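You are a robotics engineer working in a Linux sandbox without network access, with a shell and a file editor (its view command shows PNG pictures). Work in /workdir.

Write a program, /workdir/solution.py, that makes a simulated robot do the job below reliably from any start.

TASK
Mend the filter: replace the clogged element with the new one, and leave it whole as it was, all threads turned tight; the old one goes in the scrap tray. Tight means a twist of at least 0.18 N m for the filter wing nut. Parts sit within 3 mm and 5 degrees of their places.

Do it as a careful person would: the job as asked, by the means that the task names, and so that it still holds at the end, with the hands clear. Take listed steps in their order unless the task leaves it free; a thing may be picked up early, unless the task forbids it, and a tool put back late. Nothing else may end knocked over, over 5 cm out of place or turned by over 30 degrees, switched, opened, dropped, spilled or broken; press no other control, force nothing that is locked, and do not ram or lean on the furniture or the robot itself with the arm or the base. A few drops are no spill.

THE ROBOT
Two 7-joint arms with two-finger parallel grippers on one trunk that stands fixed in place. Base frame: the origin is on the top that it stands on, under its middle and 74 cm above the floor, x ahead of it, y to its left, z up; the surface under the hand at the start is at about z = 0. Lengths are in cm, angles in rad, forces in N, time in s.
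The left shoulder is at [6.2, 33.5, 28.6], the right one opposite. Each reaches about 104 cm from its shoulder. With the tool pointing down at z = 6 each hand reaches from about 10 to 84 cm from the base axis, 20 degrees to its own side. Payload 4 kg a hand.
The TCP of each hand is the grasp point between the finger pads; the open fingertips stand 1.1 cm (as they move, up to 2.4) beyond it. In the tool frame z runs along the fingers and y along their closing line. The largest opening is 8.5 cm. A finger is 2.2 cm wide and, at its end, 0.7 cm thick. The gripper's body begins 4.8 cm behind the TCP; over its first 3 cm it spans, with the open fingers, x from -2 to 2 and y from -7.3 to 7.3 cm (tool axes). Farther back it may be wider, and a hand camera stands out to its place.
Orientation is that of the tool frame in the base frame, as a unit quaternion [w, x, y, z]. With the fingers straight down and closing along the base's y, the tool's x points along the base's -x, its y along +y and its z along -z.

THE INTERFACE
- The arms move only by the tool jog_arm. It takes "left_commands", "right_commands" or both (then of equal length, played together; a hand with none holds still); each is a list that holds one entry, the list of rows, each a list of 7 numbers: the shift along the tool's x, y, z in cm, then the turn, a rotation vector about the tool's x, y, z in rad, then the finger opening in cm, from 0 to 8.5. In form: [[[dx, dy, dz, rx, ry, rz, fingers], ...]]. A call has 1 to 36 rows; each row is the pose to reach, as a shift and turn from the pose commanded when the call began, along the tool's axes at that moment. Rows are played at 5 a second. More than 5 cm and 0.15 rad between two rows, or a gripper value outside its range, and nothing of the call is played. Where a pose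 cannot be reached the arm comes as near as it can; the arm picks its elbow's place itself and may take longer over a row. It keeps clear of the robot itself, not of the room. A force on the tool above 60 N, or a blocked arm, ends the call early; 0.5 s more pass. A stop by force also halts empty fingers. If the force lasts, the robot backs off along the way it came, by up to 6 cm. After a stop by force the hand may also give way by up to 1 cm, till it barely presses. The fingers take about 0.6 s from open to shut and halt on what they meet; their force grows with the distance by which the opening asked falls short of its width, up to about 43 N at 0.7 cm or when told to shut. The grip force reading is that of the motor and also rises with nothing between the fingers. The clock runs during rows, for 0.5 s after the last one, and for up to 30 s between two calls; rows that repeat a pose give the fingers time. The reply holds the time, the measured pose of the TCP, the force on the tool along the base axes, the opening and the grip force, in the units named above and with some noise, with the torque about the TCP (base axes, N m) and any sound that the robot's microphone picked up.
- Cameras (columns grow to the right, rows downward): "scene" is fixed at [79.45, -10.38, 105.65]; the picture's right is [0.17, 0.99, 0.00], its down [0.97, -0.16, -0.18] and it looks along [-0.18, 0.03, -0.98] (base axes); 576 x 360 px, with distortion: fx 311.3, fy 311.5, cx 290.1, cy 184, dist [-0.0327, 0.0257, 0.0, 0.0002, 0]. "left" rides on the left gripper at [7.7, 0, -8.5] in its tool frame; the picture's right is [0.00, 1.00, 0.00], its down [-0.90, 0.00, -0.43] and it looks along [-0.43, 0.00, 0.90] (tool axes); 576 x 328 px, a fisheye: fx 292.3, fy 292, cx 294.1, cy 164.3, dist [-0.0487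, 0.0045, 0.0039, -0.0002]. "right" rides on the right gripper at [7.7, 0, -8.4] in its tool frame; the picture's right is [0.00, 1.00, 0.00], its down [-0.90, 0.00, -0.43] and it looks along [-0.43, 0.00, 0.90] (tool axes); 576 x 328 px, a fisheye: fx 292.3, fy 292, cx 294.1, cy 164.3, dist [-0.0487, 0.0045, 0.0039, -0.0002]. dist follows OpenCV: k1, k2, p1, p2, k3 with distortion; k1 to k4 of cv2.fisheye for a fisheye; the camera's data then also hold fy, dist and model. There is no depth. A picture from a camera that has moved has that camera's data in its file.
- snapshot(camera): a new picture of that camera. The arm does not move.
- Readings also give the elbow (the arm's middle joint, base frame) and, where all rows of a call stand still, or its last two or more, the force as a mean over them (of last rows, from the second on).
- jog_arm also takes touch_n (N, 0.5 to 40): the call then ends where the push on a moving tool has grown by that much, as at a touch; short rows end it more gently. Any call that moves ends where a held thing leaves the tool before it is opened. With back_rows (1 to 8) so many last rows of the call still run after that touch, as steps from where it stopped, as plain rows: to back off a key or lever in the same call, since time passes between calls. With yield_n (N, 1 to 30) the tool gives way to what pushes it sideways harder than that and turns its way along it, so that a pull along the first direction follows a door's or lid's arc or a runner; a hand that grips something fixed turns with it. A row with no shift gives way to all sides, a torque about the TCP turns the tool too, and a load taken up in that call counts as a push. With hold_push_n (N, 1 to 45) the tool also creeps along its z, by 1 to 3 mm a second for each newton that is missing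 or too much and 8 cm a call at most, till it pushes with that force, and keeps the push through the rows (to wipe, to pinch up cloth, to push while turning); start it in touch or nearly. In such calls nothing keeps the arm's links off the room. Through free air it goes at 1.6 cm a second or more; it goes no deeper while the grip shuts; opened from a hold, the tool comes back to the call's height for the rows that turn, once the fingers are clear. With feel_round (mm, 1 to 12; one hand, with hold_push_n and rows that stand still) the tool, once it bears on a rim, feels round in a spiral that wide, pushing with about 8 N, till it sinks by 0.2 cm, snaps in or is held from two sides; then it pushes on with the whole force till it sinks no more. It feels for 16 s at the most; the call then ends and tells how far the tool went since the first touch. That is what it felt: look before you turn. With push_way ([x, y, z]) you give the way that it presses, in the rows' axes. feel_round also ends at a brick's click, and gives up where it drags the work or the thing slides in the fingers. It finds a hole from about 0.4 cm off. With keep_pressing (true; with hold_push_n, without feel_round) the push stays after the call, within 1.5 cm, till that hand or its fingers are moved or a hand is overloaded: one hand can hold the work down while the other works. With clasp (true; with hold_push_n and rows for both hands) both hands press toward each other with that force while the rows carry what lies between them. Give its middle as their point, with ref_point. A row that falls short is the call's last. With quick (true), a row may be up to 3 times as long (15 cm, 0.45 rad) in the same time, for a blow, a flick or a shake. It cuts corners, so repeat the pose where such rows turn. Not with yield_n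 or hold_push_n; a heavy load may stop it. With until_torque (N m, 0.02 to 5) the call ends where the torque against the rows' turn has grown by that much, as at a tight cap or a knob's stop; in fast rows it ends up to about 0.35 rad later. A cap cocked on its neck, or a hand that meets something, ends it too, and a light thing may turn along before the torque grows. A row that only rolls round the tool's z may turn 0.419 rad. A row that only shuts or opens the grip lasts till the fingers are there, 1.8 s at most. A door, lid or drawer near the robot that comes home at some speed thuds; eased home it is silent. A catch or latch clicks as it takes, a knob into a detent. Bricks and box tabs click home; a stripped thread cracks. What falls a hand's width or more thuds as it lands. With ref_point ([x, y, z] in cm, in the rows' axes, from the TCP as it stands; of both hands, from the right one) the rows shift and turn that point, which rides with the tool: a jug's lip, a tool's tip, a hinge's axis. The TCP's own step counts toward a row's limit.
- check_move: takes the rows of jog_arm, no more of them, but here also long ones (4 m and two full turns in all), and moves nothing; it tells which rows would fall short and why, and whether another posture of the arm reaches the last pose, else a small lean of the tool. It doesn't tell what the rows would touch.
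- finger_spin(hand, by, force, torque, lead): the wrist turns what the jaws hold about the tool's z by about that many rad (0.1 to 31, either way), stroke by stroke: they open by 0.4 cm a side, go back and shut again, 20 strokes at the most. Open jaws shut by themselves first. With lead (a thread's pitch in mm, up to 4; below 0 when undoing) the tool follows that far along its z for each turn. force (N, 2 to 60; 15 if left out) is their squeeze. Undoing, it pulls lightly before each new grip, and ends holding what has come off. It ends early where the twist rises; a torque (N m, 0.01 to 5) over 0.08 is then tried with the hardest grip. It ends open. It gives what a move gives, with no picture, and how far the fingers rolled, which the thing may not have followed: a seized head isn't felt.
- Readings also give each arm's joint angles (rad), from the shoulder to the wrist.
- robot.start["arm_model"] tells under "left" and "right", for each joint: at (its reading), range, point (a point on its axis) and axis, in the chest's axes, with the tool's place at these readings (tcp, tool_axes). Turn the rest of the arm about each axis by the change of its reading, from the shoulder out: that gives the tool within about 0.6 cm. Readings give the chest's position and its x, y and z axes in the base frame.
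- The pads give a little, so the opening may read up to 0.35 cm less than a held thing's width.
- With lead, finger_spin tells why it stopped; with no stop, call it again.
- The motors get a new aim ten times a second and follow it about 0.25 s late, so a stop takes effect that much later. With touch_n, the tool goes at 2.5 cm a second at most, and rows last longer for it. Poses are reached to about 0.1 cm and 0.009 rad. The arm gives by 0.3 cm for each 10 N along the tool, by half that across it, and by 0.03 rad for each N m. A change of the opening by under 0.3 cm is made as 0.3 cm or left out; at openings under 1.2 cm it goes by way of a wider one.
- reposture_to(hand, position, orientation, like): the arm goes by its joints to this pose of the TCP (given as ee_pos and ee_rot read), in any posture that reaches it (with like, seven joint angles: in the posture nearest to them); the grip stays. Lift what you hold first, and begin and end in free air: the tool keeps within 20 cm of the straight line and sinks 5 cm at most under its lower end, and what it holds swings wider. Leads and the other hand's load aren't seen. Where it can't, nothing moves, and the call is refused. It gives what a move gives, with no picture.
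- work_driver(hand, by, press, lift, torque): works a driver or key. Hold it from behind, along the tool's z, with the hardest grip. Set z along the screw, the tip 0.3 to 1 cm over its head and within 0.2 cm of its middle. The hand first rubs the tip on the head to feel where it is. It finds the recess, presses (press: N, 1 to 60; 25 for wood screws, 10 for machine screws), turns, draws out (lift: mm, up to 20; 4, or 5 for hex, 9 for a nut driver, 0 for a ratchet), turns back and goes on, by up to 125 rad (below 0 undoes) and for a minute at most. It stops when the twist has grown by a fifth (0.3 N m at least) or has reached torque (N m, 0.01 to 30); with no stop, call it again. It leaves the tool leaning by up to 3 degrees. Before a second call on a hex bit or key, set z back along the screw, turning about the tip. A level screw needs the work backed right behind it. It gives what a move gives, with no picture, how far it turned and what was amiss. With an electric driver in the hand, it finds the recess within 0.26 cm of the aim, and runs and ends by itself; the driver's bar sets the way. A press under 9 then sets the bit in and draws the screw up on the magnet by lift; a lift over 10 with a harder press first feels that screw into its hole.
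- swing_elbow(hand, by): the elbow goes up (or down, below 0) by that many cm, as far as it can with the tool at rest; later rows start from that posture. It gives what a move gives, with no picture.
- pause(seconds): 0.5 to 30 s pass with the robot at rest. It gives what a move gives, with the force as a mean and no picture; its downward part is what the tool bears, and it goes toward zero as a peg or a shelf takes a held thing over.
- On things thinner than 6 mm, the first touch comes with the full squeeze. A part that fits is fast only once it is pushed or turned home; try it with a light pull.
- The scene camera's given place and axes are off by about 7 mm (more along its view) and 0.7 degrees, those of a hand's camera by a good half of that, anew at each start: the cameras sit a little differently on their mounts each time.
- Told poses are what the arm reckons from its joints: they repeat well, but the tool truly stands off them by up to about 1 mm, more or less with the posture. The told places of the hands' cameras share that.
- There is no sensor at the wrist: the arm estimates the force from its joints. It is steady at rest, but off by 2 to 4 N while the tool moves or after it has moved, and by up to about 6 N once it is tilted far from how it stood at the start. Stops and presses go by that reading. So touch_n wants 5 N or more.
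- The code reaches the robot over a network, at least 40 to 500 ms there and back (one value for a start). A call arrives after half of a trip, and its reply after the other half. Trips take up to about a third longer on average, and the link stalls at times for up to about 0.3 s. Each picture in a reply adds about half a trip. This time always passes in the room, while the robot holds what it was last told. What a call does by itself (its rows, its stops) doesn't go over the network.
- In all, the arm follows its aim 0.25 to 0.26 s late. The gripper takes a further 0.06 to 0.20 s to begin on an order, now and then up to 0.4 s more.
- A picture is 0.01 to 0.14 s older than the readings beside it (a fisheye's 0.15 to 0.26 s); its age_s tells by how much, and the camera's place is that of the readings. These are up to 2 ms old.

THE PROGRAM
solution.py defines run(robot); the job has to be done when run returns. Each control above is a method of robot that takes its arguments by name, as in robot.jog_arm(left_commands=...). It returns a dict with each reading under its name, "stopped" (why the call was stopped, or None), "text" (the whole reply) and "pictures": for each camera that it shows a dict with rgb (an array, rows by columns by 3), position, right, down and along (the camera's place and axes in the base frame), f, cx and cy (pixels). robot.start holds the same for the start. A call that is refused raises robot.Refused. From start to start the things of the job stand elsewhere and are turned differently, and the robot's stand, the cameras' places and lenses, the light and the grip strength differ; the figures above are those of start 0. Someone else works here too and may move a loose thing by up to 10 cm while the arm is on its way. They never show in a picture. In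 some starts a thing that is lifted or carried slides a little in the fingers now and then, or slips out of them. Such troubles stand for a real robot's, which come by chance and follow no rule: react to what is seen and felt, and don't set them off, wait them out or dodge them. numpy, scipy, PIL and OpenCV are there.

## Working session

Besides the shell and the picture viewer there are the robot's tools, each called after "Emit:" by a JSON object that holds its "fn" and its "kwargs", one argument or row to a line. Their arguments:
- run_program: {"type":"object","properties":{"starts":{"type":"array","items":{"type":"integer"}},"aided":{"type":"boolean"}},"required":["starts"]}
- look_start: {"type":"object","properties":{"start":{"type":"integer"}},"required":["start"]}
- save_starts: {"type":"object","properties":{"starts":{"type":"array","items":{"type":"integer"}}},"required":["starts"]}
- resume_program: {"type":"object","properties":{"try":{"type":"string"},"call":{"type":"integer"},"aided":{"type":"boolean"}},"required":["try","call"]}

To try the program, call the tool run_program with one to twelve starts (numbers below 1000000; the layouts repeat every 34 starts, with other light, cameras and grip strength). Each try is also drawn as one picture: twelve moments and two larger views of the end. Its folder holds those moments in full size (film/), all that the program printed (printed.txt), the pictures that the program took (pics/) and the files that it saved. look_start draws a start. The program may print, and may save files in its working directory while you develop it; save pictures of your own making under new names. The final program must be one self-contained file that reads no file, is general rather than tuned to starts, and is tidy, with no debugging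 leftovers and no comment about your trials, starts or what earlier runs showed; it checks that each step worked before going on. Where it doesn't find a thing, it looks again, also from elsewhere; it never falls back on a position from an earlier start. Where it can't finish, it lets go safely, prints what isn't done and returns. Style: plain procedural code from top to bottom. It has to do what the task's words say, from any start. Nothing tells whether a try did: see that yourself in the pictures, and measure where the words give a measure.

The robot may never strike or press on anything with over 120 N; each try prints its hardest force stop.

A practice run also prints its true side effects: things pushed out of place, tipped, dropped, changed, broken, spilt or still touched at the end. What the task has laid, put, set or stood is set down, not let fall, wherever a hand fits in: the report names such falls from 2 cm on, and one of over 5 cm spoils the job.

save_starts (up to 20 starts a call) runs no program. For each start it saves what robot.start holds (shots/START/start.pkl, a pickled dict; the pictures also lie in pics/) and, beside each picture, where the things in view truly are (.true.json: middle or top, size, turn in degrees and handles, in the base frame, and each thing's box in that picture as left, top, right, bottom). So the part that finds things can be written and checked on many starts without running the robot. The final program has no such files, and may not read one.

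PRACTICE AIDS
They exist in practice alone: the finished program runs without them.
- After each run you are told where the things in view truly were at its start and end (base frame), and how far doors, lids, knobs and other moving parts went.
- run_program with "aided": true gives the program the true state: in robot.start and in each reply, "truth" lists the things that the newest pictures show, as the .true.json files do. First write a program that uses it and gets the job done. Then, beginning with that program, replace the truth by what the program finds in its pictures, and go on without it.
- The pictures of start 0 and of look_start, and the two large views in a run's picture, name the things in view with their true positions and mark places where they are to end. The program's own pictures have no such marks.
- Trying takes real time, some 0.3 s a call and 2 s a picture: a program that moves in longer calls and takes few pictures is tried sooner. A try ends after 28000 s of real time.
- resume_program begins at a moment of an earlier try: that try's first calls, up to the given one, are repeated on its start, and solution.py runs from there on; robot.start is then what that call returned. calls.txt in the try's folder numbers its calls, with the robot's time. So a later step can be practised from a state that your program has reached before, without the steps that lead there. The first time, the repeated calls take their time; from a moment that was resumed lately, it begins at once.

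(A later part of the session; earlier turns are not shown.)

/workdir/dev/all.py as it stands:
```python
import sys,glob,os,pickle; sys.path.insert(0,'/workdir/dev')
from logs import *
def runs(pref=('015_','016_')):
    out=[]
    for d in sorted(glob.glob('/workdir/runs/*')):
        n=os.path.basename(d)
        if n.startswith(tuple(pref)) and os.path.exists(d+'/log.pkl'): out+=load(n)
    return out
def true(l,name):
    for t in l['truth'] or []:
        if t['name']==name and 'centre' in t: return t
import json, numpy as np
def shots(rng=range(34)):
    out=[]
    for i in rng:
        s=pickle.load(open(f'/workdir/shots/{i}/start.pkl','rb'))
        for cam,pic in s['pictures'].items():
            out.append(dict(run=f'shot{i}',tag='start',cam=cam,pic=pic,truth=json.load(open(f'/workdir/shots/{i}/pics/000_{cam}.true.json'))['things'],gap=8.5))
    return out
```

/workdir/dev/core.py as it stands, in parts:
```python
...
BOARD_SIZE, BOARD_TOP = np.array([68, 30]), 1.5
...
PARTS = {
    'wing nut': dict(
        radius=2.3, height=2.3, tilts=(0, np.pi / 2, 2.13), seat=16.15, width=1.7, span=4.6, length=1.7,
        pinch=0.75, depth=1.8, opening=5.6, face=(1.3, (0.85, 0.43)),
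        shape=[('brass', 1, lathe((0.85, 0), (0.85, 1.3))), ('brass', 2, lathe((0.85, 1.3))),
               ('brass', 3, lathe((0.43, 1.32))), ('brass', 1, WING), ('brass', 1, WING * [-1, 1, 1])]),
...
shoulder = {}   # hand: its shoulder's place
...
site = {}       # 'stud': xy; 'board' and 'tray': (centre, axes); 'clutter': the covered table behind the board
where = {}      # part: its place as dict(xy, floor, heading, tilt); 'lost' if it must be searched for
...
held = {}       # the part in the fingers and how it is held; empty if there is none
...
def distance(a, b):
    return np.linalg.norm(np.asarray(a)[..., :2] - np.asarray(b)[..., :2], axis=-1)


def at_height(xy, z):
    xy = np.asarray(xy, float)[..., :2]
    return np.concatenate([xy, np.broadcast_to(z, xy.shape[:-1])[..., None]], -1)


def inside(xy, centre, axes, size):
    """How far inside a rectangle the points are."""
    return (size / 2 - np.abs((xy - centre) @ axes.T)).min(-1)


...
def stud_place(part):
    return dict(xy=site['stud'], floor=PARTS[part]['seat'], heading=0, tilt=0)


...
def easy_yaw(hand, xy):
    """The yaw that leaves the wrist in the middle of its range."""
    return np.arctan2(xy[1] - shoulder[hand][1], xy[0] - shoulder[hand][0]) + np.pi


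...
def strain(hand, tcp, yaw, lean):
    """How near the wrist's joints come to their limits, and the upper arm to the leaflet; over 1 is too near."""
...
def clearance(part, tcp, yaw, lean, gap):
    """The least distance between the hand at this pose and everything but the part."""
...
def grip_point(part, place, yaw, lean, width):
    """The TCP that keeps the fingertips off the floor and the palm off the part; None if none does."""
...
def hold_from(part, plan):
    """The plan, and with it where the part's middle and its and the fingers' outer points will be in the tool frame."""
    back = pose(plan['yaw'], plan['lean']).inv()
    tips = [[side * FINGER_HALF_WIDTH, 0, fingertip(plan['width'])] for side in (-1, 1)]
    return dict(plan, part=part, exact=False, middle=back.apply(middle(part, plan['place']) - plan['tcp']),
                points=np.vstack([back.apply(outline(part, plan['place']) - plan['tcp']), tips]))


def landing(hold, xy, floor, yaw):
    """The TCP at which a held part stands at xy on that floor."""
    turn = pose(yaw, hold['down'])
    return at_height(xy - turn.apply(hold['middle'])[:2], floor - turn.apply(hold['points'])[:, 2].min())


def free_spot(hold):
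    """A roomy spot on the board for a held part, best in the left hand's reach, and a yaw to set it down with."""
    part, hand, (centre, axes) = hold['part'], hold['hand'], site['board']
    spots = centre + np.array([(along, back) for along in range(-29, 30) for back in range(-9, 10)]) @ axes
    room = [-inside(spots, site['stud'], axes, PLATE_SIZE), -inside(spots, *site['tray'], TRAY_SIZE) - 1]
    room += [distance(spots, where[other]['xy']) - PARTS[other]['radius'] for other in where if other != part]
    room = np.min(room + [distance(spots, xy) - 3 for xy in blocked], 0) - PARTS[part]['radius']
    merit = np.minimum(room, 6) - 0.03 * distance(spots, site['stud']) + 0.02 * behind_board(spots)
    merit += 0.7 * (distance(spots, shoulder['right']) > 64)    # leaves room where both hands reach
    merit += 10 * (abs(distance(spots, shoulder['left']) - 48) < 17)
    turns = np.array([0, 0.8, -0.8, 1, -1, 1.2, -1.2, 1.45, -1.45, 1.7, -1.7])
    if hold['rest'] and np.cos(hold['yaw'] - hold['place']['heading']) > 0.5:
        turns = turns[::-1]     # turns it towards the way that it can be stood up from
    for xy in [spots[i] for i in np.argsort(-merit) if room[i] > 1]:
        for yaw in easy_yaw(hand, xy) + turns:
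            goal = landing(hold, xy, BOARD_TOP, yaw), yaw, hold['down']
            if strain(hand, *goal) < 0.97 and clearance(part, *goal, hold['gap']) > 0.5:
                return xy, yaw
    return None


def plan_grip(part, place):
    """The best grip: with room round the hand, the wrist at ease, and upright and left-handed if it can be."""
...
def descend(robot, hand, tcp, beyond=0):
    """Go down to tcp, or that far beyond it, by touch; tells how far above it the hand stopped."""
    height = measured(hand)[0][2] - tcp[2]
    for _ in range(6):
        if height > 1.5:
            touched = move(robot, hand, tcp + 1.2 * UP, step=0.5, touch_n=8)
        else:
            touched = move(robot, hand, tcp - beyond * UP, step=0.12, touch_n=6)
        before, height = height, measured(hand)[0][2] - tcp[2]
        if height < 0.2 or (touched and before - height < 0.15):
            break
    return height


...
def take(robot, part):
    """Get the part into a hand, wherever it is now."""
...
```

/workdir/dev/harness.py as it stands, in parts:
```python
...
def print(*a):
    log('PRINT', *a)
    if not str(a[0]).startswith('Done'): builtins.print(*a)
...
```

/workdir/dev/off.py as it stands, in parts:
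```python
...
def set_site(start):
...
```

```bash
cd /workdir && sed -n 800,1200p dev/core.py
```

```text
def alike(place, other):
    return distance(place['xy'], other['xy']) < 1.2 and place['tilt'] == other['tilt']


def locate(robot, part):
    """Look closely at the part; if it isn't as expected, look once more and go by the better view."""
    seen = close_look(robot, part, where[part])
    if seen and not alike(seen, where[part]):
        where[part] = seen
        again = close_look(robot, part, seen)
        if not again or alike(again, seen) or again['score'] > seen['score']:
            return again
    return seen


# ---------------------------------------------------------------- taking and setting down

def centre_grip(robot, part):
    """Shift the left hand's grip till the standing part is in the middle of it; False if that fails."""
    spec = PARTS[part]
    for _ in range(3):
        pic, tcp = look(robot, 'left'), measured('left')[0]
        centre = face_centre(pic, part, tcp, tcp[2] - spec['pinch'] - spec['depth'], 0.7)
        if centre is None:
            return False
        if distance(centre, tcp) < (0.1 if part == 'wing nut' else 0.18):
            return True
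        fingers(robot, 'left', spec['opening'])
        move(robot, 'left', at_height(centre, tcp[2]), step=0.3)
        fingers(robot, 'left', 0)
    return False


def grip(robot, part, place):
    """Grip the part and lift it a little; False if the fingers don't meet what they should."""
    plan = plan_grip(part, place)
    if plan is None:
        return False
    hand = plan['hand']
    hover(robot, plan, plan['level'], plan['lean'])
    over = aim[hand][0]
    if descend(robot, hand, plan['tcp']) < 1.5 and abs(fingers(robot, hand, 0) - plan['width']) < 0.45:
        plain = hand == 'left' and plan['lean'] == 0 and not place['tilt']
        held.update(plan, exact=plain and (part in ('spring', 'old element') or on_stud(place) or centre_grip(robot, part)))
        tcp = aim[hand][0]
        if not rise(robot, hand, tcp[2] + 2.5, touch_n=15):
            return True
        held.clear()
        descend(robot, hand, tcp)
    failed.append(np.r_[plan['tcp'], plan['yaw'], plan['lean']])
    fingers(robot, hand, plan['gap'])
    move(robot, hand, over, step=1)
    return False


def take(robot, part):
    """Get the part into a hand, wherever it is now."""
    misses = []
    while not held:
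        if len(misses) > 6:
            raise Trouble(f'the {part} could not be picked up')
        if where[part].get('lost'):
            where[part] = search(robot, part, misses)
        seen = locate(robot, part)
        if not (seen and grip(robot, part, seen)):
            misses.append(where[part]['xy'])
            where[part] = dict(where[part], lost=True)


def lower(robot, xy, floor, yaw):
    """Carry the held part over xy and lower it by touch; False if it meets something too early.

    A part that touches early by the same amount twice running has slid down in the fingers.
    """
    hand, tcp = held['hand'], landing(held, xy, floor, yaw)
    free = STUD_TOP + 1 if distance(xy, site['stud']) < 1 else floor + 3.5
    travel(robot, hand, tcp + (free - floor) * UP, yaw, held['down'])
    early = descend(robot, hand, tcp, 1)
    if early > 0.9 and abs(early - held.get('early', 0)) > 0.4:
        held['early'] = early
        return False
    heading = held['place']['heading'] + yaw - held['yaw']
    where[held['part']] = dict(xy=xy, floor=floor, heading=heading, tilt=held['rest'])
    return True


def release(robot):
    hand, gap = held['hand'], held['gap']
    held.clear()
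    fingers(robot, hand, gap)
    rise(robot, hand, safe_level(hand))


def set_aside(robot, part):
    """Stand the part on a free spot of the board."""
    take(robot, part)
    refresh(robot)
    xy, yaw = free_spot(held) or (None, None)
    if xy is None:
        raise Trouble(f'there is no room for the {part}')
    if not lower(robot, xy, BOARD_TOP, yaw):
        blocked.append(xy)
        raise Trouble(f'something is in the way of the {part}')
    release(robot)


def put_back(robot):
    """Set the held part down just where and how it was taken."""
    held.update(down=held['lean'], rest=held['place']['tilt'])
    lower(robot, held['place']['xy'], held['place']['floor'], held['yaw'])
    release(robot)


def take_exactly(robot, part):
    """Get the part upright and centred into the left hand, by way of the board if need be."""
    for _ in range(4):
        take(robot, part)
        if held['exact']:
            return
        set_aside(robot, part)
    raise Trouble(f'the {part} does not sit well in the fingers')


# ---------------------------------------------------------------- the wing nut

def roll(robot, by, step=0.35, **limits):
    """Turn the left hand anticlockwise about the stud; with the fingers shut it follows the thread."""
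    climb = by * LEAD * (opening['left'] == 0)
    return play(robot, 'left', np.outer(shares(int(abs(by) / step) + 1), [0, 0, -climb, 0, 0, -by]), **limits)


def nut_tcp(foot):
    return at_height(site['stud'], foot + NUT['pinch'] + NUT['depth'])


def shut_on_nut(robot):
    if abs(fingers(robot, 'left', 0) - NUT['width']) > 0.45:
        raise Trouble('the fingers did not meet the hub of the wing nut')


def grip_nut(robot, way):
    """Grip the nut on the stud so that the fingers bear on its wings; way is 1 to undo it, -1 to tighten it."""
    make_way_for(robot, 'left')
    opening['left'], easy = NUT['opening'], easy_yaw('left', site['stud'])
    travel(robot, 'left', at_height(site['stud'], 22), easy, 0)
    heading = fit_part(look(robot, 'left'), 'wing nut', site['stud'], CANISTER_TOP, slack=8)['heading']
    start = easy - 0.4 * way
    move(robot, 'left', at_height(site['stud'], 22), start + wrap(heading + way * FLAT - start, np.pi), 0)
    if descend(robot, 'left', nut_tcp(CANISTER_TOP + 0.05)) > 0.5:
        raise Trouble('the fingers did not get round the wing nut')
    shut_on_nut(robot)


def regrip_nut(robot, way, foot):
    """Let go of the nut, go back by half a turn and grip it again."""
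    fingers(robot, 'left', NUT['opening'])
    roll(robot, -way * np.pi)
    move(robot, 'left', nut_tcp(foot))
    shut_on_nut(robot)


def nut_comes_off(robot):
    """Try the nut with a light pull; if the thread holds it, go back to where the pull began."""
    tcp, z = aim['left'][0], measured('left')[0][2]
    move(robot, 'left', tcp + 0.6 * UP, step=0.15, touch_n=10)
    if measured('left')[0][2] > z + 0.3:
        return True
    move(robot, 'left', tcp, step=0.3)
    return False


def twist(robot):
    """The mean twist against tightening that the left hand bears at rest."""
    readings = [robot.pause(seconds=0.5) for _ in range(3)]
    now.update(readings[-1])
    return np.mean([reading['left_torque'][2] for reading in readings])


# ---------------------------------------------------------------- the steps of the job

def survey(robot):
    """Find the filter, the board, the tray and the new element, and correct the cameras."""
    for hand in PARKING:
        park(robot, hand)
    pics = [look(robot, 'scene')]
    views = [(48, 25), (48, 0), (48, -30)]
    while not lay_out(pics):
        if not views:
            raise Trouble('the filter, its board and the tray are not all to be seen')
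        pics.append(look_down(robot, views.pop(0), 36))
    if distance(site['stud'], shoulder['right']) < 64:
        calibrate(robot, 'right')
    shift = calibrate(robot, 'left') - site['stud']
    site.update(stud=site['stud'] + shift, **{name: (site[name][0] + shift, site[name][1]) for name in ('board', 'tray')})
    mount['scene'][:3] += at_height(shift, 0) @ camera_frame(pics[0])[1]
    note_clutter(dict(pics[0], fix=mount['scene']))
    where.update({part: stud_place(part) for part in PARTS if part != 'new element'})
    where['new element'] = {'xy': site['stud'], **spot(pics[0], 'new element', site['stud'], 45)}
    if where['new element']['score'] < 0.3:
        where['new element'] = search(robot, 'new element')


def bring_near(robot, part):
    """Move the part into the left hand's upright reach, if it is beyond that."""
    if held or where[part].get('lost') or distance(where[part]['xy'], shoulder['left']) > 65.5:
        set_aside(robot, part)


def undo_nut(robot):
    """Unscrew the nut by half turns till it comes off in the fingers."""
    grip_nut(robot, 1)
    end, turned = easy_yaw('left', site['stud']) + np.pi / 2, 0
    while turned < 18 * np.pi:
        by = end - stance('left')[1]
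        roll(robot, by)
        turned += by
        if turned > 8 * np.pi and nut_comes_off(robot):
            place = dict(stud_place('wing nut'), heading=end - FLAT)
            held.update(hold_from('wing nut', dict(hand='left', place=place, tcp=nut_tcp(place['floor']), yaw=end,
                                                   lean=0, gap=NUT['opening'], width=NUT['width'], down=0, rest=0)))
            return
        regrip_nut(robot, 1, min(CANISTER_TOP + turned * LEAD, NUT['seat']))
    raise Trouble('the wing nut does not come off')


def scrap(robot, part):
    """Stand the part in the tray, and see that it is there."""
    if not held:
        find_tray(robot)
    take_exactly(robot, part)
    yaw = easy_yaw('left', site['tray'][0])
    centre = within_reach('left', landing(held, site['tray'][0], TRAY_FLOOR, yaw), yaw, 0)[:2]
    if not lower(robot, centre, TRAY_FLOOR, yaw):
        raise Trouble(f'the {part} does not go down into the tray')
    release(robot)
    find_tray(robot)
    if inside(centre, *site['tray'], TRAY_SIZE) < 3:
        raise Trouble(f'the {part} is not in the tray')


def refit(robot, part):
    """Lower the part over the stud onto its seat, and see that it sits there."""
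    take_exactly(robot, part)
    stud, seat = site['stud'], PARTS[part]['seat']
    if not lower(robot, stud, seat, easy_yaw('left', stud)):
        raise Trouble(f'the {part} does not go down to its seat')
    release(robot)
    if 'face' in PARTS[part]:
        centre = face_centre(look(robot, 'left'), part, stud, seat, 0.6)
        if centre is None or distance(centre, stud) > 0.3:
            raise Trouble(f'the {part} does not sit on its seat')


def start_nut(robot):
    """Set the nut on the stud and turn it under a light push till the thread holds it."""
    take_exactly(robot, 'wing nut')
    yaw = easy_yaw('left', site['stud']) + np.pi / 2
    for attempt in range(12):
        offset = 0.07 * np.sqrt(attempt) * np.array([np.cos(2.4 * attempt), np.sin(2.4 * attempt)])
        if not lower(robot, site['stud'] + offset, NUT['seat'], yaw):
            break
        roll(robot, -np.pi, 0.2, hold_push_n=4)
        if not nut_comes_off(robot):
            site['stud'] = site['stud'] + offset
            release(robot)
            return
    raise Trouble('the thread does not take the wing nut')


def tighten_nut(robot):
    """Run the nut down by half turns, then go on in small steps till the twist is there."""
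    grip_nut(robot, -1)
    end, turned, near = easy_yaw('left', site['stud']) - np.pi / 2, 0, False
    idle = twist(robot)
    while turned < 14 * np.pi:
        if stance('left')[1] < end + 0.05:
            regrip_nut(robot, -1, CANISTER_TOP + 0.1)
        yaw = stance('left')[1]
        near = near or turned > 9 * np.pi - 0.01
        by = 0.1 if near else min(yaw - end, 9 * np.pi - turned)
        near = roll(robot, -by, until_torque=0.6) or near
        turned += max(yaw - stance('left')[1], 0.05)
        if near and now['left_torque'][2] - idle > TIGHT:
            loaded = twist(robot)
            fingers(robot, 'left', NUT['opening'])
            idle = twist(robot)
            if loaded - idle > TIGHT - 0.1:
                break
            shut_on_nut(robot)
    else:
        raise Trouble('the wing nut does not get tight')
    rise(robot, 'left', 22)
    hub = face_centre(look(robot, 'left'), 'wing nut', site['stud'], CANISTER_TOP, 0.8)
    if hub is not None and distance(hub, site['stud']) > 0.35:
        raise Trouble('the wing nut is tight but stands too high')
    print(f'The wing nut is tight at about {loaded - idle:.2f} N m.')


def back_off(robot):
    """After a trouble: a held part is lifted and will be gripped anew; an empty hand opens and parks."""
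    for hand in PARKING:
        if hand == held.get('hand'):
            held['exact'] = False
            rise(robot, hand, safe_level(hand))
        elif distance(aim[hand][0], PARKING[hand]) > 2:
            fingers(robot, hand, max(opening[hand], NUT['opening']))
            rise(robot, hand, safe_level(hand))
            park(robot, hand)


def insist(robot, attempts, step, *parts):
    """Do a step, and begin it again after each trouble; False if it never works."""
    for attempt in range(attempts):
        try:
            if attempt:
                back_off(robot)
            step(robot, *parts)
            return True
        except (Trouble, robot.Refused) as trouble:
            print(f'Trouble: {trouble}.')
    return False


def run(robot):
    now.update(robot.start)
    for hand in PARKING:
        shoulder[hand] = np.add(now['arm_model'][hand]['point'][1], now['chest position'])
        aim[hand], opening[hand] = measured(hand), 8.5
    mount.update({camera: np.zeros(6) for camera in ('scene', 'left', 'right')})

    steps = [('find the filter', survey),
             ('bring the new element within reach', bring_near, 'new element'),
             ('undo the wing nut', undo_nut),
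             ('set the wing nut aside', set_aside, 'wing nut'),
             ('set the canister aside', set_aside, 'canister'),
             ('set the spring aside', set_aside, 'spring'),
             ('put the old element in the tray', scrap, 'old element'),
             ('fit the new element', refit, 'new element'),
             ('refit the spring', refit, 'spring'),
             ('refit the canister', refit, 'canister'),
             ('start the wing nut on its thread', start_nut),
             ('tighten the wing nut', tighten_nut)]
    while steps and insist(robot, 6, *steps[0][1:]):
        print('Done:', steps.pop(0)[0])
    for what, *_ in steps:
        print('Not done:', what)
    if held:
        insist(robot, 1, set_aside, held['part'])
    if held:
        insist(robot, 1, put_back)
    insist(robot, 2, back_off)
```

```bash
cd /workdir && cat dev/t_chain.py; echo ------; cat dev/harness.py; echo ------; cat dev/faults.py; ls dev runs | head -120
```

```text
import sys; sys.path.insert(0,'dev')
from off import *
import collections
shoulder.update(left=np.array([6.2,33.5,28.6]),right=np.array([6.2,-33.5,28.6]))
rng=np.random.default_rng(0); out=collections.Counter(); t0=time.time()
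parts=sys.argv[2].split(',')
for k in range(int(sys.argv[1])):
    st=k%34; set_site(st); where.clear(); held.clear()
    c,ax=site['board']; part=parts[rng.integers(len(parts))]
    others={'wing nut':[['new element'],[]],'canister':[['new element','wing nut'],['wing nut']],'spring':[['new element','wing nut','canister']],'new element':[['wing nut','canister','spring'],[]],'old element':[['new element','wing nut','canister','spring']]}[part]
    for o in PARTS:
        if o not in (part,'new element'): where[o]=stud_place(o)
    for o in others[rng.integers(len(others))]:
        pl=dict(xy=site['stud'],floor=1.5,heading=0,tilt=0); p=dict(hand='left',place=pl,tcp=at_height(pl['xy'],1.5+PARTS[o]['pinch']+PARTS[o]['depth']),yaw=0,lean=0,down=0,rest=0,gap=PARTS[o]['opening'],width=1)
        xy,_=free_spot(hold_from(o,p)); where[o]=dict(pl,xy=xy)
    while True:
        xy=c+rng.uniform(-1,1,2)*[33,14]@ax
        if inside(xy,site['stud'],ax,PLATE_SIZE)<-PARTS[part]['radius'] and abs(inside(xy,*site['tray'],TRAY_SIZE))>PARTS[part]['radius'] and all(distance(xy,w['xy'])>PARTS[part]['radius']+PARTS[o]['radius'] for o,w in where.items()) and distance(xy,site['stud'])<22: break
    place=dict(xy=xy,floor=float(floor_at(part,xy)),tilt=PARTS[part]['tilts'][rng.integers(1,len(PARTS[part]['tilts']))],heading=rng.uniform(0,6.28)); hist=''
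    for n in range(6):
        where[part]=place; h=plan_grip(part,place)
        if h is None: hist+=' NOPLAN'; break
        if h['hand']=='left' and h['lean']==0 and not place['tilt']: break
        xy,yaw=free_spot(h); hist+=' %s%.1f'%(h['hand'][0],h['rest'])
        place=dict(xy=xy,floor=1.5,tilt=h['rest'],heading=h['place']['heading']+yaw-h['yaw'])
    else: hist+=' LOOP'
    if 'O' in hist: print(st,part,hist,place['xy'],(place['xy']-site['stud'])@ax.T)
    out[part,n if 'O' not in hist else hist[-4:]]+=1
print(sorted(out.items(),key=str),time.time()-t0)
------


# ======== dev harness
import builtins, pickle, traceback
OUT, LOG, TRUE = [], [], {}
FAULTS = {}
TNAME = {'wing nut': 'filter wing nut', 'canister': 'filter canister', 'spring': 'filter spring', 'old element': 'clogged element', 'new element': 'new element'}
def fmt(v):
    if isinstance(v, dict): return '{' + ' '.join(f'{k}={fmt(x)}' for k, x in v.items() if k not in ('points', 'place', 'middle')) + '}' if 'rgb' not in v else 'pic'
    if isinstance(v, (list, tuple, np.ndarray)): return '(' + ' '.join(fmt(x) for x in v) + ')'
    if isinstance(v, (float, np.floating)): return '%.2f' % v
    return str(v)
def log(*a): OUT.append('%6.1f ' % now.get('clock', 0) + ' '.join(fmt(x) for x in a))
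def print(*a):
    log('PRINT', *a)
    if not str(a[0]).startswith('Done'): builtins.print(*a)
class Proxy:
    def __init__(s, r): s.r = r; s.start = r.start; s.Refused = r.Refused
    def __getattr__(s, name):
        def call(**kw):
            r = getattr(s.r, name)(**kw)
            for t in r.get('truth') or []:
                if 'centre' in t: TRUE[t['name']] = t
            if name == 'snapshot':
                r = {**now, **r}; cam = kw['camera']; h = cam if cam != 'scene' else 'left'
                pic = dict(r['pictures'][cam]); pic['rgb'] = cv2.imencode('.png', pic['rgb'])[1]; pic['fix'] = mount[cam].copy()
                tag = '/'.join(f.name for f in traceback.extract_stack()[:-2] if f.filename == traceback.extract_stack()[-1].filename and f.name not in ('run', 'wrapped', 'insist'))
                LOG.append(dict(tag=tag, cam=cam, pic=pic, truth=r.get('truth'), tcp=r[h + '_ee_pos'], rot=r[h + '_ee_rot'], gap=r[h + '_finger_gap'], t=r['clock'],
                                site=pickle.loads(pickle.dumps(site)), where=pickle.loads(pickle.dumps(where))))
                log('  pic', len(LOG) - 1, cam, tag, r[h + '_ee_pos'], 'q', r[h + '_joint angles'])
            elif name != 'pause':
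                extra = [l for l in r['text'].split('\n') if not l.startswith(('left_', 'right_', 'chest', 'clock')) and 'joints allow' not in l]
                if name != 'jog_arm' or extra:
                    h = 'right' if 'right_commands' in kw or kw.get('hand') == 'right' else 'left'
                    log('  !!', name, h, [e[:150] for e in extra], r.get(h + '_ee_pos'), 'F', r.get(h + '_wrist_force'), 'q', r.get(h + '_joint angles'))
            return r
        return call
def spy(name):
    f = globals()[name]
    def wrapped(*a, **k):
        r = f(*a, **k)
        t = [TRUE.get(TNAME[x]) for x in a if isinstance(x, str) and x in TNAME]
        log(name, [x for x in a if not isinstance(x, Proxy)][:4] if name != 'lay_out' else site, '->', r, *(['TRUE', t[0]['centre'], np.radians(t[0]['yaw']), t[0]['tilt']] if t and t[0] else []))
        return r
    globals()[name] = wrapped
for n in ('lay_out', 'calibrate', 'spot', 'face_centre', 'plan_grip', 'free_spot', 'descend', 'nut_comes_off', 'twist', 'grip', 'fingers'): spy(n)
core_run = run
def run(robot):
    try: core_run(Proxy(robot))
    except Exception: log(traceback.format_exc()); builtins.print(traceback.format_exc()[-600:])
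    finally:
        log('END', site, mount)
        open('out.txt', 'w').write('\n'.join(OUT)); pickle.dump(LOG, open('log.pkl', 'wb'))
------
import zlib
RNG = []; PLAN = {}; COUNT = [0]
core_travel = travel
def travel(robot, hand, goal, yaw, lean):
    if not RNG:
        RNG.append(np.random.default_rng(zlib.crc32(robot.start['pictures']['scene']['rgb'].tobytes())))
        for k in RNG[0].choice(np.arange(11), NFAULT, replace=False): PLAN[int(k)] = RNG[0].choice(MODES)
    if held and held['hand'] == hand and held['down'] == held['lean']:
        mode = globals().get('FORCED', {}).pop(held['part'], None) or PLAN.pop(COUNT[0], None); COUNT[0] += 1
        if mode:
            rng = RNG[0]; start, y0, l0 = stance(hand); level = max(start[2], goal[2], safe_level(hand))
            u = rng.uniform(0, 1); part = held['part']
            if mode == 'near':
                d = rng.uniform(0.5, 8.5); D = max(distance(start, goal), 1)
                u = min(d / D, 1) if distance(start, site['stud']) < 1 else max(1 - d / D, 0) if distance(goal, site['stud']) < 1 else u
                rise(robot, hand, level); move(robot, hand, within_reach(hand, at_height(start + u * (goal - start), level), y0, l0), y0 + u * (yaw - y0), l0)
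                u = distance(aim[hand][0], site['stud'])
            elif mode == 'slip':
                if rng.uniform() < 0.3: rise(robot, hand, start[2] + u * (level - start[2]))
                else:
                    rise(robot, hand, level); move(robot, hand, within_reach(hand, at_height(start + u * (goal - start), level), y0, l0), y0 + u * (yaw - y0), l0)
            else:
                xy, _ = free_spot(held); xy = xy + 0.5 * (site['board'][0] + 20 * np.sign((xy - site['stud']) @ site['board'][1][0]) * site['board'][1][0] * [1, 1] - xy) * (inside(xy, *site['tray'], TRAY_SIZE) < -12)
                g = at_height(xy, 1.5 + (7.5 if part != 'canister' else 11.5)); l = -0.95 if part in ('wing nut', 'spring') else -0.85
                for _ in range(60):
                    y = easy_yaw(hand, xy) + rng.uniform(-2.4, 2.4)
                    if strain(hand, g, y, l) < 1 and clearance(part, g, y, l, 8.5) > 0.5: break
                core_travel(robot, hand, *eased(hand, g, y, l))
            log('FAULT', mode, part, 'u', u, aim[hand][0]); builtins.print('FAULT', mode, part)
            keep = dict(held); held.clear(); fingers(robot, hand, min(8.5, keep['width'] + 2.5)); rise(robot, hand, aim[hand][0][2] + 5); fingers(robot, hand, 0); held.update(keep)
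            robot.pause(seconds=2); robot.snapshot(camera='scene'); t = TRUE[TNAME[part]]; log('FELL', part, t['centre'], t['tilt'], 'rel', (t['centre'][:2] - site['stud']) @ site['board'][1].T)
            check_hold()
    core_travel(robot, hand, goal, yaw, lean)
dev:
a.png
aided1.py
aided2.py
all.py
cam.py
core.py
core_half.py
core_v1.py
core_v2.py
core_v3.py
e1.py
e2.py
e3.py
e4.py
e5.py
e6.py
e7.py
e8.py
e9.py
faults.py
find.py
harness.py
lib0.py
logs.py
mkresume.py
mont.py
off.py
ring.py
sc0.png
sc1.png
sc2.png
show.sh
slides.py
t_can.py
t_chain.py
t_clutter.py
t_hue.py
t_one.py
t_plan.py
t_room.py
t_slips.py
t_spot.py
t_up.py
t_up2.py
tab.py
tab.txt

runs:
002_start1
004_start1
005_start1
006_start1
007_start1
008_start1
009_start1
010_start1
011_start1
012_start1
013_start1
014_start1
015_start0
015_start12
016_start19
016_start2
016_start20
016_start22
016_start26
016_start27
016_start3
016_start30
016_start32
016_start4
016_start6
016_start8
017_start0
017_start32
018_start0
018_start32
019_start1
019_start10
019_start15
019_start19
019_start2
019_start20
019_start27
019_start3
019_start4
019_start5
019_start7
019_start8
020_start10
020_start11
020_start12
020_start13
020_start14
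020_start16
020_start17
020_start18
020_start21
020_start23
020_start6
020_start9
021_start16
022_start0
022_start1
022_start13
022_start14
022_start2
022_start24
022_start26
022_start3
022_start4
022_start5
022_start7
022_start9
```

```bash
cd /workdir && cat dev/off.py && cat > dev/t_nut.py <<'EOF'
import sys; sys.path.insert(0,'dev')
from off import *
shoulder.update(left=np.array([6.2,33.5,28.6]),right=np.array([6.2,-33.5,28.6]))
part='wing nut'
for st in (2,14,20,24,29,30,31,0,1):
    set_site(st); where.clear(); held.clear(); c,ax=site['board']
    for o in PARTS:
        if o not in (part,'new element'): where[o]=stud_place(o)
    place=dict(xy=site['stud']+np.array([-12,0])@ax,floor=1.5,tilt=np.pi/2,heading=0.)
    tcp=grip_point(part,place,np.pi,0,4.6)
    h=hold_from(part,dict(hand='left',place=place,tcp=tcp,level=10,yaw=np.pi,lean=0,gap=6.6,width=4.6,down=1.15,rest=0))
    print(st,'stud',site['stud'].round(0),'ax',ax[0].round(2),'d',distance(site['stud'],shoulder['left']).round(0),'stand-up spot',free_spot(h), free_spot(dict(h,hand='right')))
    row=''
    for rel in ((0,12),(-12,0),(12,0),(-14,8),(14,8)):
        xy=site['stud']+np.array(rel)@ax
        s=''
        for hd in np.arange(16)*np.pi/8:
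            place=dict(xy=xy,floor=1.5,tilt=np.pi/2,heading=easy_yaw('left',xy)+hd); where[part]=place
            p=plan_grip(part,place)
            s+='-' if p is None else ('U' if p['hand']=='left' else 'R') if p['rest']==0 else '.'
        row+=' %s %s'%(rel,s)
    print('   ',row)
EOF
timeout 550 python3 dev/t_nut.py
```

```text
import sys,time; sys.path.insert(0,'/workdir/dev')
from all import *
import core as C
from core import *
np.set_printoptions(precision=2,suppress=True,linewidth=200)
NAME={'wing nut':'filter wing nut','canister':'filter canister','spring':'filter spring','old element':'clogged element','new element':'new element'}
class Fake:
    def __init__(s,l): s.l=l
    def snapshot(s,camera):
        l=s.l; r={'pictures':{camera:{k:v for k,v in l['pic'].items() if k!='fix'}}}
        if camera!='scene': r.update({camera+'_ee_pos':l['tcp'],camera+'_ee_rot':l['rot'],camera+'_finger_gap':l['gap']})
        return r
def pic_of(l):
    mount[l['cam']]=np.array(l['pic'].get('fix',np.zeros(6)))
    return look(Fake(l),l['cam'])
def set_site(start):
    T={}
    for i in range(start%34,start%34+1):
        for cam in ('scene','left','right'):
            for t in json.load(open(f'/workdir/shots/{i}/pics/000_{cam}.true.json'))['things']:
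                if 'centre' in t: T[t['name']]=t
    b=T['oil filter base'] if 'oil filter base' in T else T['filter canister']; a=np.radians(b['yaw']); ax=np.array([[np.cos(a),np.sin(a)],[-np.sin(a),np.cos(a)]]); F=np.array(b['centre'][:2])
    site.update(stud=F,board=(F+3*ax[1],ax),tray=(F+23.5*ax[0]+8*ax[1],ax))
    t=T['oil filter leaflet']; a=np.radians(t['yaw']); lx=np.array([[np.cos(a),np.sin(a)],[-np.sin(a),np.cos(a)]])
    site['clutter']=KDTree(np.array(t['centre'][:2])+np.array([(u,v) for u in range(-22,23) for v in np.arange(-9.6,25)])@lx)
def start_of(l): return int(l['run'].split('start')[-1].replace('shot',''))
def set_where(l):
    where.clear()
    for p,n in NAME.items():
        t=true(l,n)
        if t and t['tilt']<10: where[p]=dict(xy=np.array(t['centre'][:2]),floor=t['foot_top_z'][0],tilt=0,heading=np.radians(t['yaw']))
2 stud [56. -7.] ax [0. 1.] d 65.0 stand-up spot (array([62.5,  7. ]), np.float64(1.5016645348919628)) None
     (0, 12) ..UUUUUUU...UU.. (-12, 0) ................ (12, 0) ...UU..UUU.UUU.. (-14, 8) ..UUUUUUUUUUUU.. (14, 8) ..UUUUUUUUUUUU..
14 stud [56. -7.] ax [0. 1.] d 65.0 stand-up spot (array([62.5,  7. ]), np.float64(1.5016645348919628)) None
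     (0, 12) ..UUUUUUU...UU.. (-12, 0) ................ (12, 0) ...UU..UUU.UUU.. (-14, 8) ..UUUUUUUUUUUU.. (14, 8) ..UUUUUUUUUUUU..
20 stud [48. -4.] ax [-0.71  0.71] d 56.0 stand-up spot (array([ 67.49, -14.51]), np.float64(1.6771515874677336)) None
     (0, 12) ..UUUUUUUUUU.... (-12, 0) ..UU.UUUUUUU.U.. (12, 0) ..UUUUU...UUU... (-14, 8) ................ (14, 8) ..UUUUUUUUUUUU..
24 stud [52. -0.] ax [-0.71  0.71] d 57.0 stand-up spot (array([66.14, -8.89]), np.float64(1.7261152716572095)) None
     (0, 12) ..UUUUUUUUU..... (-12, 0) ..U..UUUUUUU.U.. (12, 0) ..UU.UU..UUUUU.. (-14, 8) ................ (14, 8) ..UUUUUUUUUUUU..
29 stud [52. -0.] ax [-0.71  0.71] d 57.0 stand-up spot (array([66.14, -8.89]), np.float64(1.7261152716572095)) None
     (0, 12) ..UUUUUUUUU..... (-12, 0) ..U..UUUUUUU.U.. (12, 0) ..UU.UU..UUUUU.. (-14, 8) ................ (14, 8) ..UUUUUUUUUUUU..
30 stud [52. -0.] ax [-0.71  0.71] d 57.0 stand-up spot (array([66.14, -8.89]), np.float64(1.7261152716572095)) None
     (0, 12) ..UUUUUUUUU..... (-12, 0) ..U..UUUUUUU.U.. (12, 0) ..UU.UU..UUUUU.. (-14, 8) ................ (14, 8) ..UUUUUUUUUUUU..
31 stud [56. -7.] ax [0. 1.] d 65.0 stand-up spot (array([62.5,  7. ]), np.float64(1.5016645348919628)) None
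     (0, 12) ..UUUUUUU...UU.. (-12, 0) ................ (12, 0) ...UU..UUU.UUU.. (-14, 8) ..UUUUUUUUUUUU.. (14, 8) ..UUUUUUUUUUUU..
0 stud [56. -7.] ax [0. 1.] d 65.0 stand-up spot (array([62.5,  7. ]), np.float64(1.5016645348919628)) None
     (0, 12) ..UUUUUUU...UU.. (-12, 0) ................ (12, 0) ...UU..UUU.UUU.. (-14, 8) ..UUUUUUUUUUUU.. (14, 8) ..UUUUUUUUUUUU..
1 stud [47. 22.] ax [-1.  0.] d 43.0 stand-up spot (array([63. ,  9.5]), np.float64(1.5418115553469962)) None
     (0, 12) ..UUUUUUUUUUU... (-12, 0) ..UU..UUUUUU.... (12, 0) ..UUUU.U...UUU.. (-14, 8) ..UUUUUUUUUUUU.. (14, 8) ..UUUUUUUUUUUU..
```

```bash
cd /workdir && cp dev/core.py dev/core_v4.py && python3 - <<'EOF'
s=open('dev/core.py').read()
old="""    if hold['rest'] and np.cos(hold['yaw'] - hold['place']['heading']) > 0.5:
        turns = turns[::-1]     # turns it towards the way that it can be stood up from
"""
new="""    if hold['rest']:    # a part that stays lying is turned the way that it is best stood up from
        turns = turns[np.argsort(-np.cos(hold['place']['heading'] - hold['yaw'] + turns - 2.6))]
"""
assert old in s
s=s.replace(old,new)
s=s.replace("""    for _ in range(4):
        take(robot, part)
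        if held['exact']:""","""    for _ in range(6):
        take(robot, part)
        if held['exact']:""")
open('dev/core.py','w').write(s)
EOF
(timeout 550 python3 dev/t_chain.py 136 "wing nut" > /tmp/a.txt 2>&1 &
timeout 550 python3 dev/t_chain.py 102 "canister,new element,spring,old element" > /tmp/b.txt 2>&1; wait); cat /tmp/a.txt /tmp/b.txt
```

```text
2 wing nut  l1.6 l1.6 l1.6 l1.6 l1.6 l1.6 LOOP [44.5 -7. ] [ 0. 12.]
14 wing nut  l1.6 l1.6 l1.6 l1.6 l1.6 l1.6 LOOP [44.5 -7. ] [ 0. 12.]
31 wing nut  l1.6 l1.6 l1.6 l1.6 l1.6 l1.6 LOOP [44.5 -7. ] [ 0. 12.]
2 wing nut  l1.6 l1.6 l1.6 l1.6 l1.6 l1.6 LOOP [44.5 -7. ] [ 0. 12.]
9 wing nut  r1.6 l1.6 l1.6 l1.6 l1.6 l1.6 LOOP [44.5 -7. ] [ 0. 12.]
22 wing nut  r1.6 l1.6 l1.6 l1.6 l1.6 l1.6 LOOP [44.5 -7. ] [ 0. 12.]
0 wing nut  l1.6 l1.6 l1.6 l1.6 l1.6 l1.6 LOOP [44.5 -7. ] [ 0. 12.]
2 wing nut  r1.6 l1.6 l1.6 l1.6 l1.6 l1.6 LOOP [44.5 -7. ] [ 0. 12.]
18 wing nut  l1.6 l1.6 l1.6 l1.6 l1.6 l1.6 LOOP [44.5 -7. ] [ 0. 12.]
22 wing nut  r1.6 l1.6 l1.6 l1.6 l1.6 l1.6 LOOP [44.5 -7. ] [ 0. 12.]
0 wing nut  l1.6 l1.6 l1.6 l1.6 l1.6 l1.6 LOOP [44.5 -7. ] [ 0. 12.]
2 wing nut  r1.6 l1.6 l1.6 l1.6 l1.6 l1.6 LOOP [44.5 -7. ] [ 0. 12.]
14 wing nut  l1.6 l1.6 l1.6 l1.6 l1.6 l1.6 LOOP [44.5 -7. ] [ 0. 12.]
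22 wing nut  r1.6 l1.6 l1.6 l1.6 l1.6 l1.6 LOOP [44.5 -7. ] [ 0. 12.]
27 wing nut  NOPLAN [34.34 30.27] [17.66 -8.77]
31 wing nut  l1.6 l1.6 l1.6 l1.6 l1.6 l1.6 LOOP [44.5 -7. ] [ 0. 12.]
[(('wing nut', 'LOOP'), 15), (('wing nut', 'PLAN'), 1), (('wing nut', 1), 14), (('wing nut', 2), 56), (('wing nut', 3), 41), (('wing nut', 4), 9)] 133.35521817207336
10 canister  NOPLAN [ 61.37 -18.37] [-19.34   6.08]
[(('canister', 'PLAN'), 1), (('canister', 1), 7), (('canister', 2), 14), (('canister', 3), 4), (('new element', 1), 17), (('new element', 2), 3), (('old element', 1), 18), (('old element', 2), 8), (('old element', 3), 1), (('spring', 1), 15), (('spring', 2), 14)] 51.52815246582031
```

```bash
cd /workdir && cat > dev/t_nut2.py <<'EOF'
import sys; sys.path.insert(0,'dev')
from off import *
shoulder.update(left=np.array([6.2,33.5,28.6]),right=np.array([6.2,-33.5,28.6]))
part='wing nut'
st=2
for withnew in (0,1):
    set_site(st); where.clear(); held.clear(); c,ax=site['board']
    for o in PARTS:
        if o not in (part,'new element'): where[o]=stud_place(o)
    if withnew:
        o='new element'
        pl=dict(xy=site['stud'],floor=1.5,heading=0,tilt=0); p=dict(hand='left',place=pl,tcp=at_height(pl['xy'],1.5+PARTS[o]['pinch']+PARTS[o]['depth']),yaw=0,lean=0,down=0,rest=0,gap=PARTS[o]['opening'],width=1)
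        xy,_=free_spot(hold_from(o,p)); where[o]=dict(pl,xy=xy); print('new at',xy)
    place=dict(xy=site['stud']+np.array([-12,0])@ax,floor=1.5,tilt=np.pi/2,heading=0.)
    tcp=grip_point(part,place,np.pi,0,4.6)
    h=hold_from(part,dict(hand='left',place=place,tcp=tcp,level=10,yaw=np.pi,lean=0,gap=6.6,width=4.6,down=1.15,rest=0))
    print(free_spot(h))
    # map of feasible stand-up spots
    for back in range(-12,13,2):
        row=''
        for along in range(-30,31,2):
            xy=c+np.array([along,back])@ax; n=0; best=9
            for turn in np.arange(-2.4,2.41,0.15):
                yaw=easy_yaw('left',xy)+turn; goal=landing(h,xy,1.5,yaw),yaw,1.15
                if strain('left',*goal)<0.97 and clearance(part,*goal,6.6)>0.5: n+=1
            row+=str(min(n,9)) if n else '.'
        print('%3d'%back,row)
EOF
timeout 550 python3 dev/t_nut2.py
```

```text
(array([62.5,  7. ]), np.float64(1.5016645348919628))
-12 ....................21222221112
-10 ....................22211122122
 -8 ...............................
 -6 ...............................
 -4 ...............................
 -2 .........................1.....
  0 ...............................
  2 ...............................
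  4 ...............................
  6 ...............................
  8 ...............................
 10 11.............................
 12 1...........1....1.............
new at [62.5  7. ]
None
-12 .........................221112
-10 ........................1122122
 -8 ...............................
 -6 ...............................
 -4 ...............................
 -2 .........................1.....
  0 ...............................
  2 ...............................
  4 ...............................
  6 ...............................
  8 ...............................
 10 11.............................
 12 1...........1..................
```

```bash
cd /workdir && python3 - <<'EOF'
s=open('dev/core.py').read()
old="""    spots = centre + np.array([(along, back) for along in range(-29, 30) for back in range(-9, 10)]) @ axes
"""
new="""    spots = centre + np.array(list(product(range(-31, 32), range(-12, 13)))) @ axes
    spots = spots[inside(spots, centre, axes, BOARD_SIZE) > PARTS[part]['radius'] + 0.5]
"""
assert old in s
s=s.replace(old,new)
old="""    merit += 10 * (abs(distance(spots, shoulder['left']) - 48) < 17)
"""
new="""    merit += 10 * (abs(distance(spots, shoulder['left']) - 48) < 17)
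    merit -= 5 * (inside(spots, centre, axes, BOARD_SIZE) < 5.5)
"""
assert old in s
s=s.replace(old,new)
open('dev/core.py','w').write(s)
EOF
(timeout 570 python3 dev/t_chain.py 136 "wing nut" > /tmp/a.txt 2>&1 &
timeout 570 python3 dev/t_chain.py 136 "canister,new element,spring,old element" > /tmp/b.txt 2>&1; wait); cat /tmp/a.txt /tmp/b.txt
```

```text
27 wing nut  NOPLAN [34.34 30.27] [17.66 -8.77]
[(('wing nut', 'PLAN'), 1), (('wing nut', 1), 24), (('wing nut', 2), 83), (('wing nut', 3), 27), (('wing nut', 4), 1)] 64.68944668769836
11 canister  NOPLAN [66.71 10.55] [  7.55 -10.21]
[(('canister', 'PLAN'), 1), (('canister', 1), 20), (('canister', 2), 10), (('canister', 3), 4), (('new element', 1), 21), (('new element', 2), 10), (('old element', 1), 18), (('old element', 2), 12), (('old element', 3), 3), (('spring', 1), 35), (('spring', 2), 2)] 76.44935846328735
```

```bash
cd /workdir && cat dev/core.py dev/harness.py > solution.py && python3 -c "import ast;ast.parse(open('solution.py').read())"
```

```text
(no output)
```

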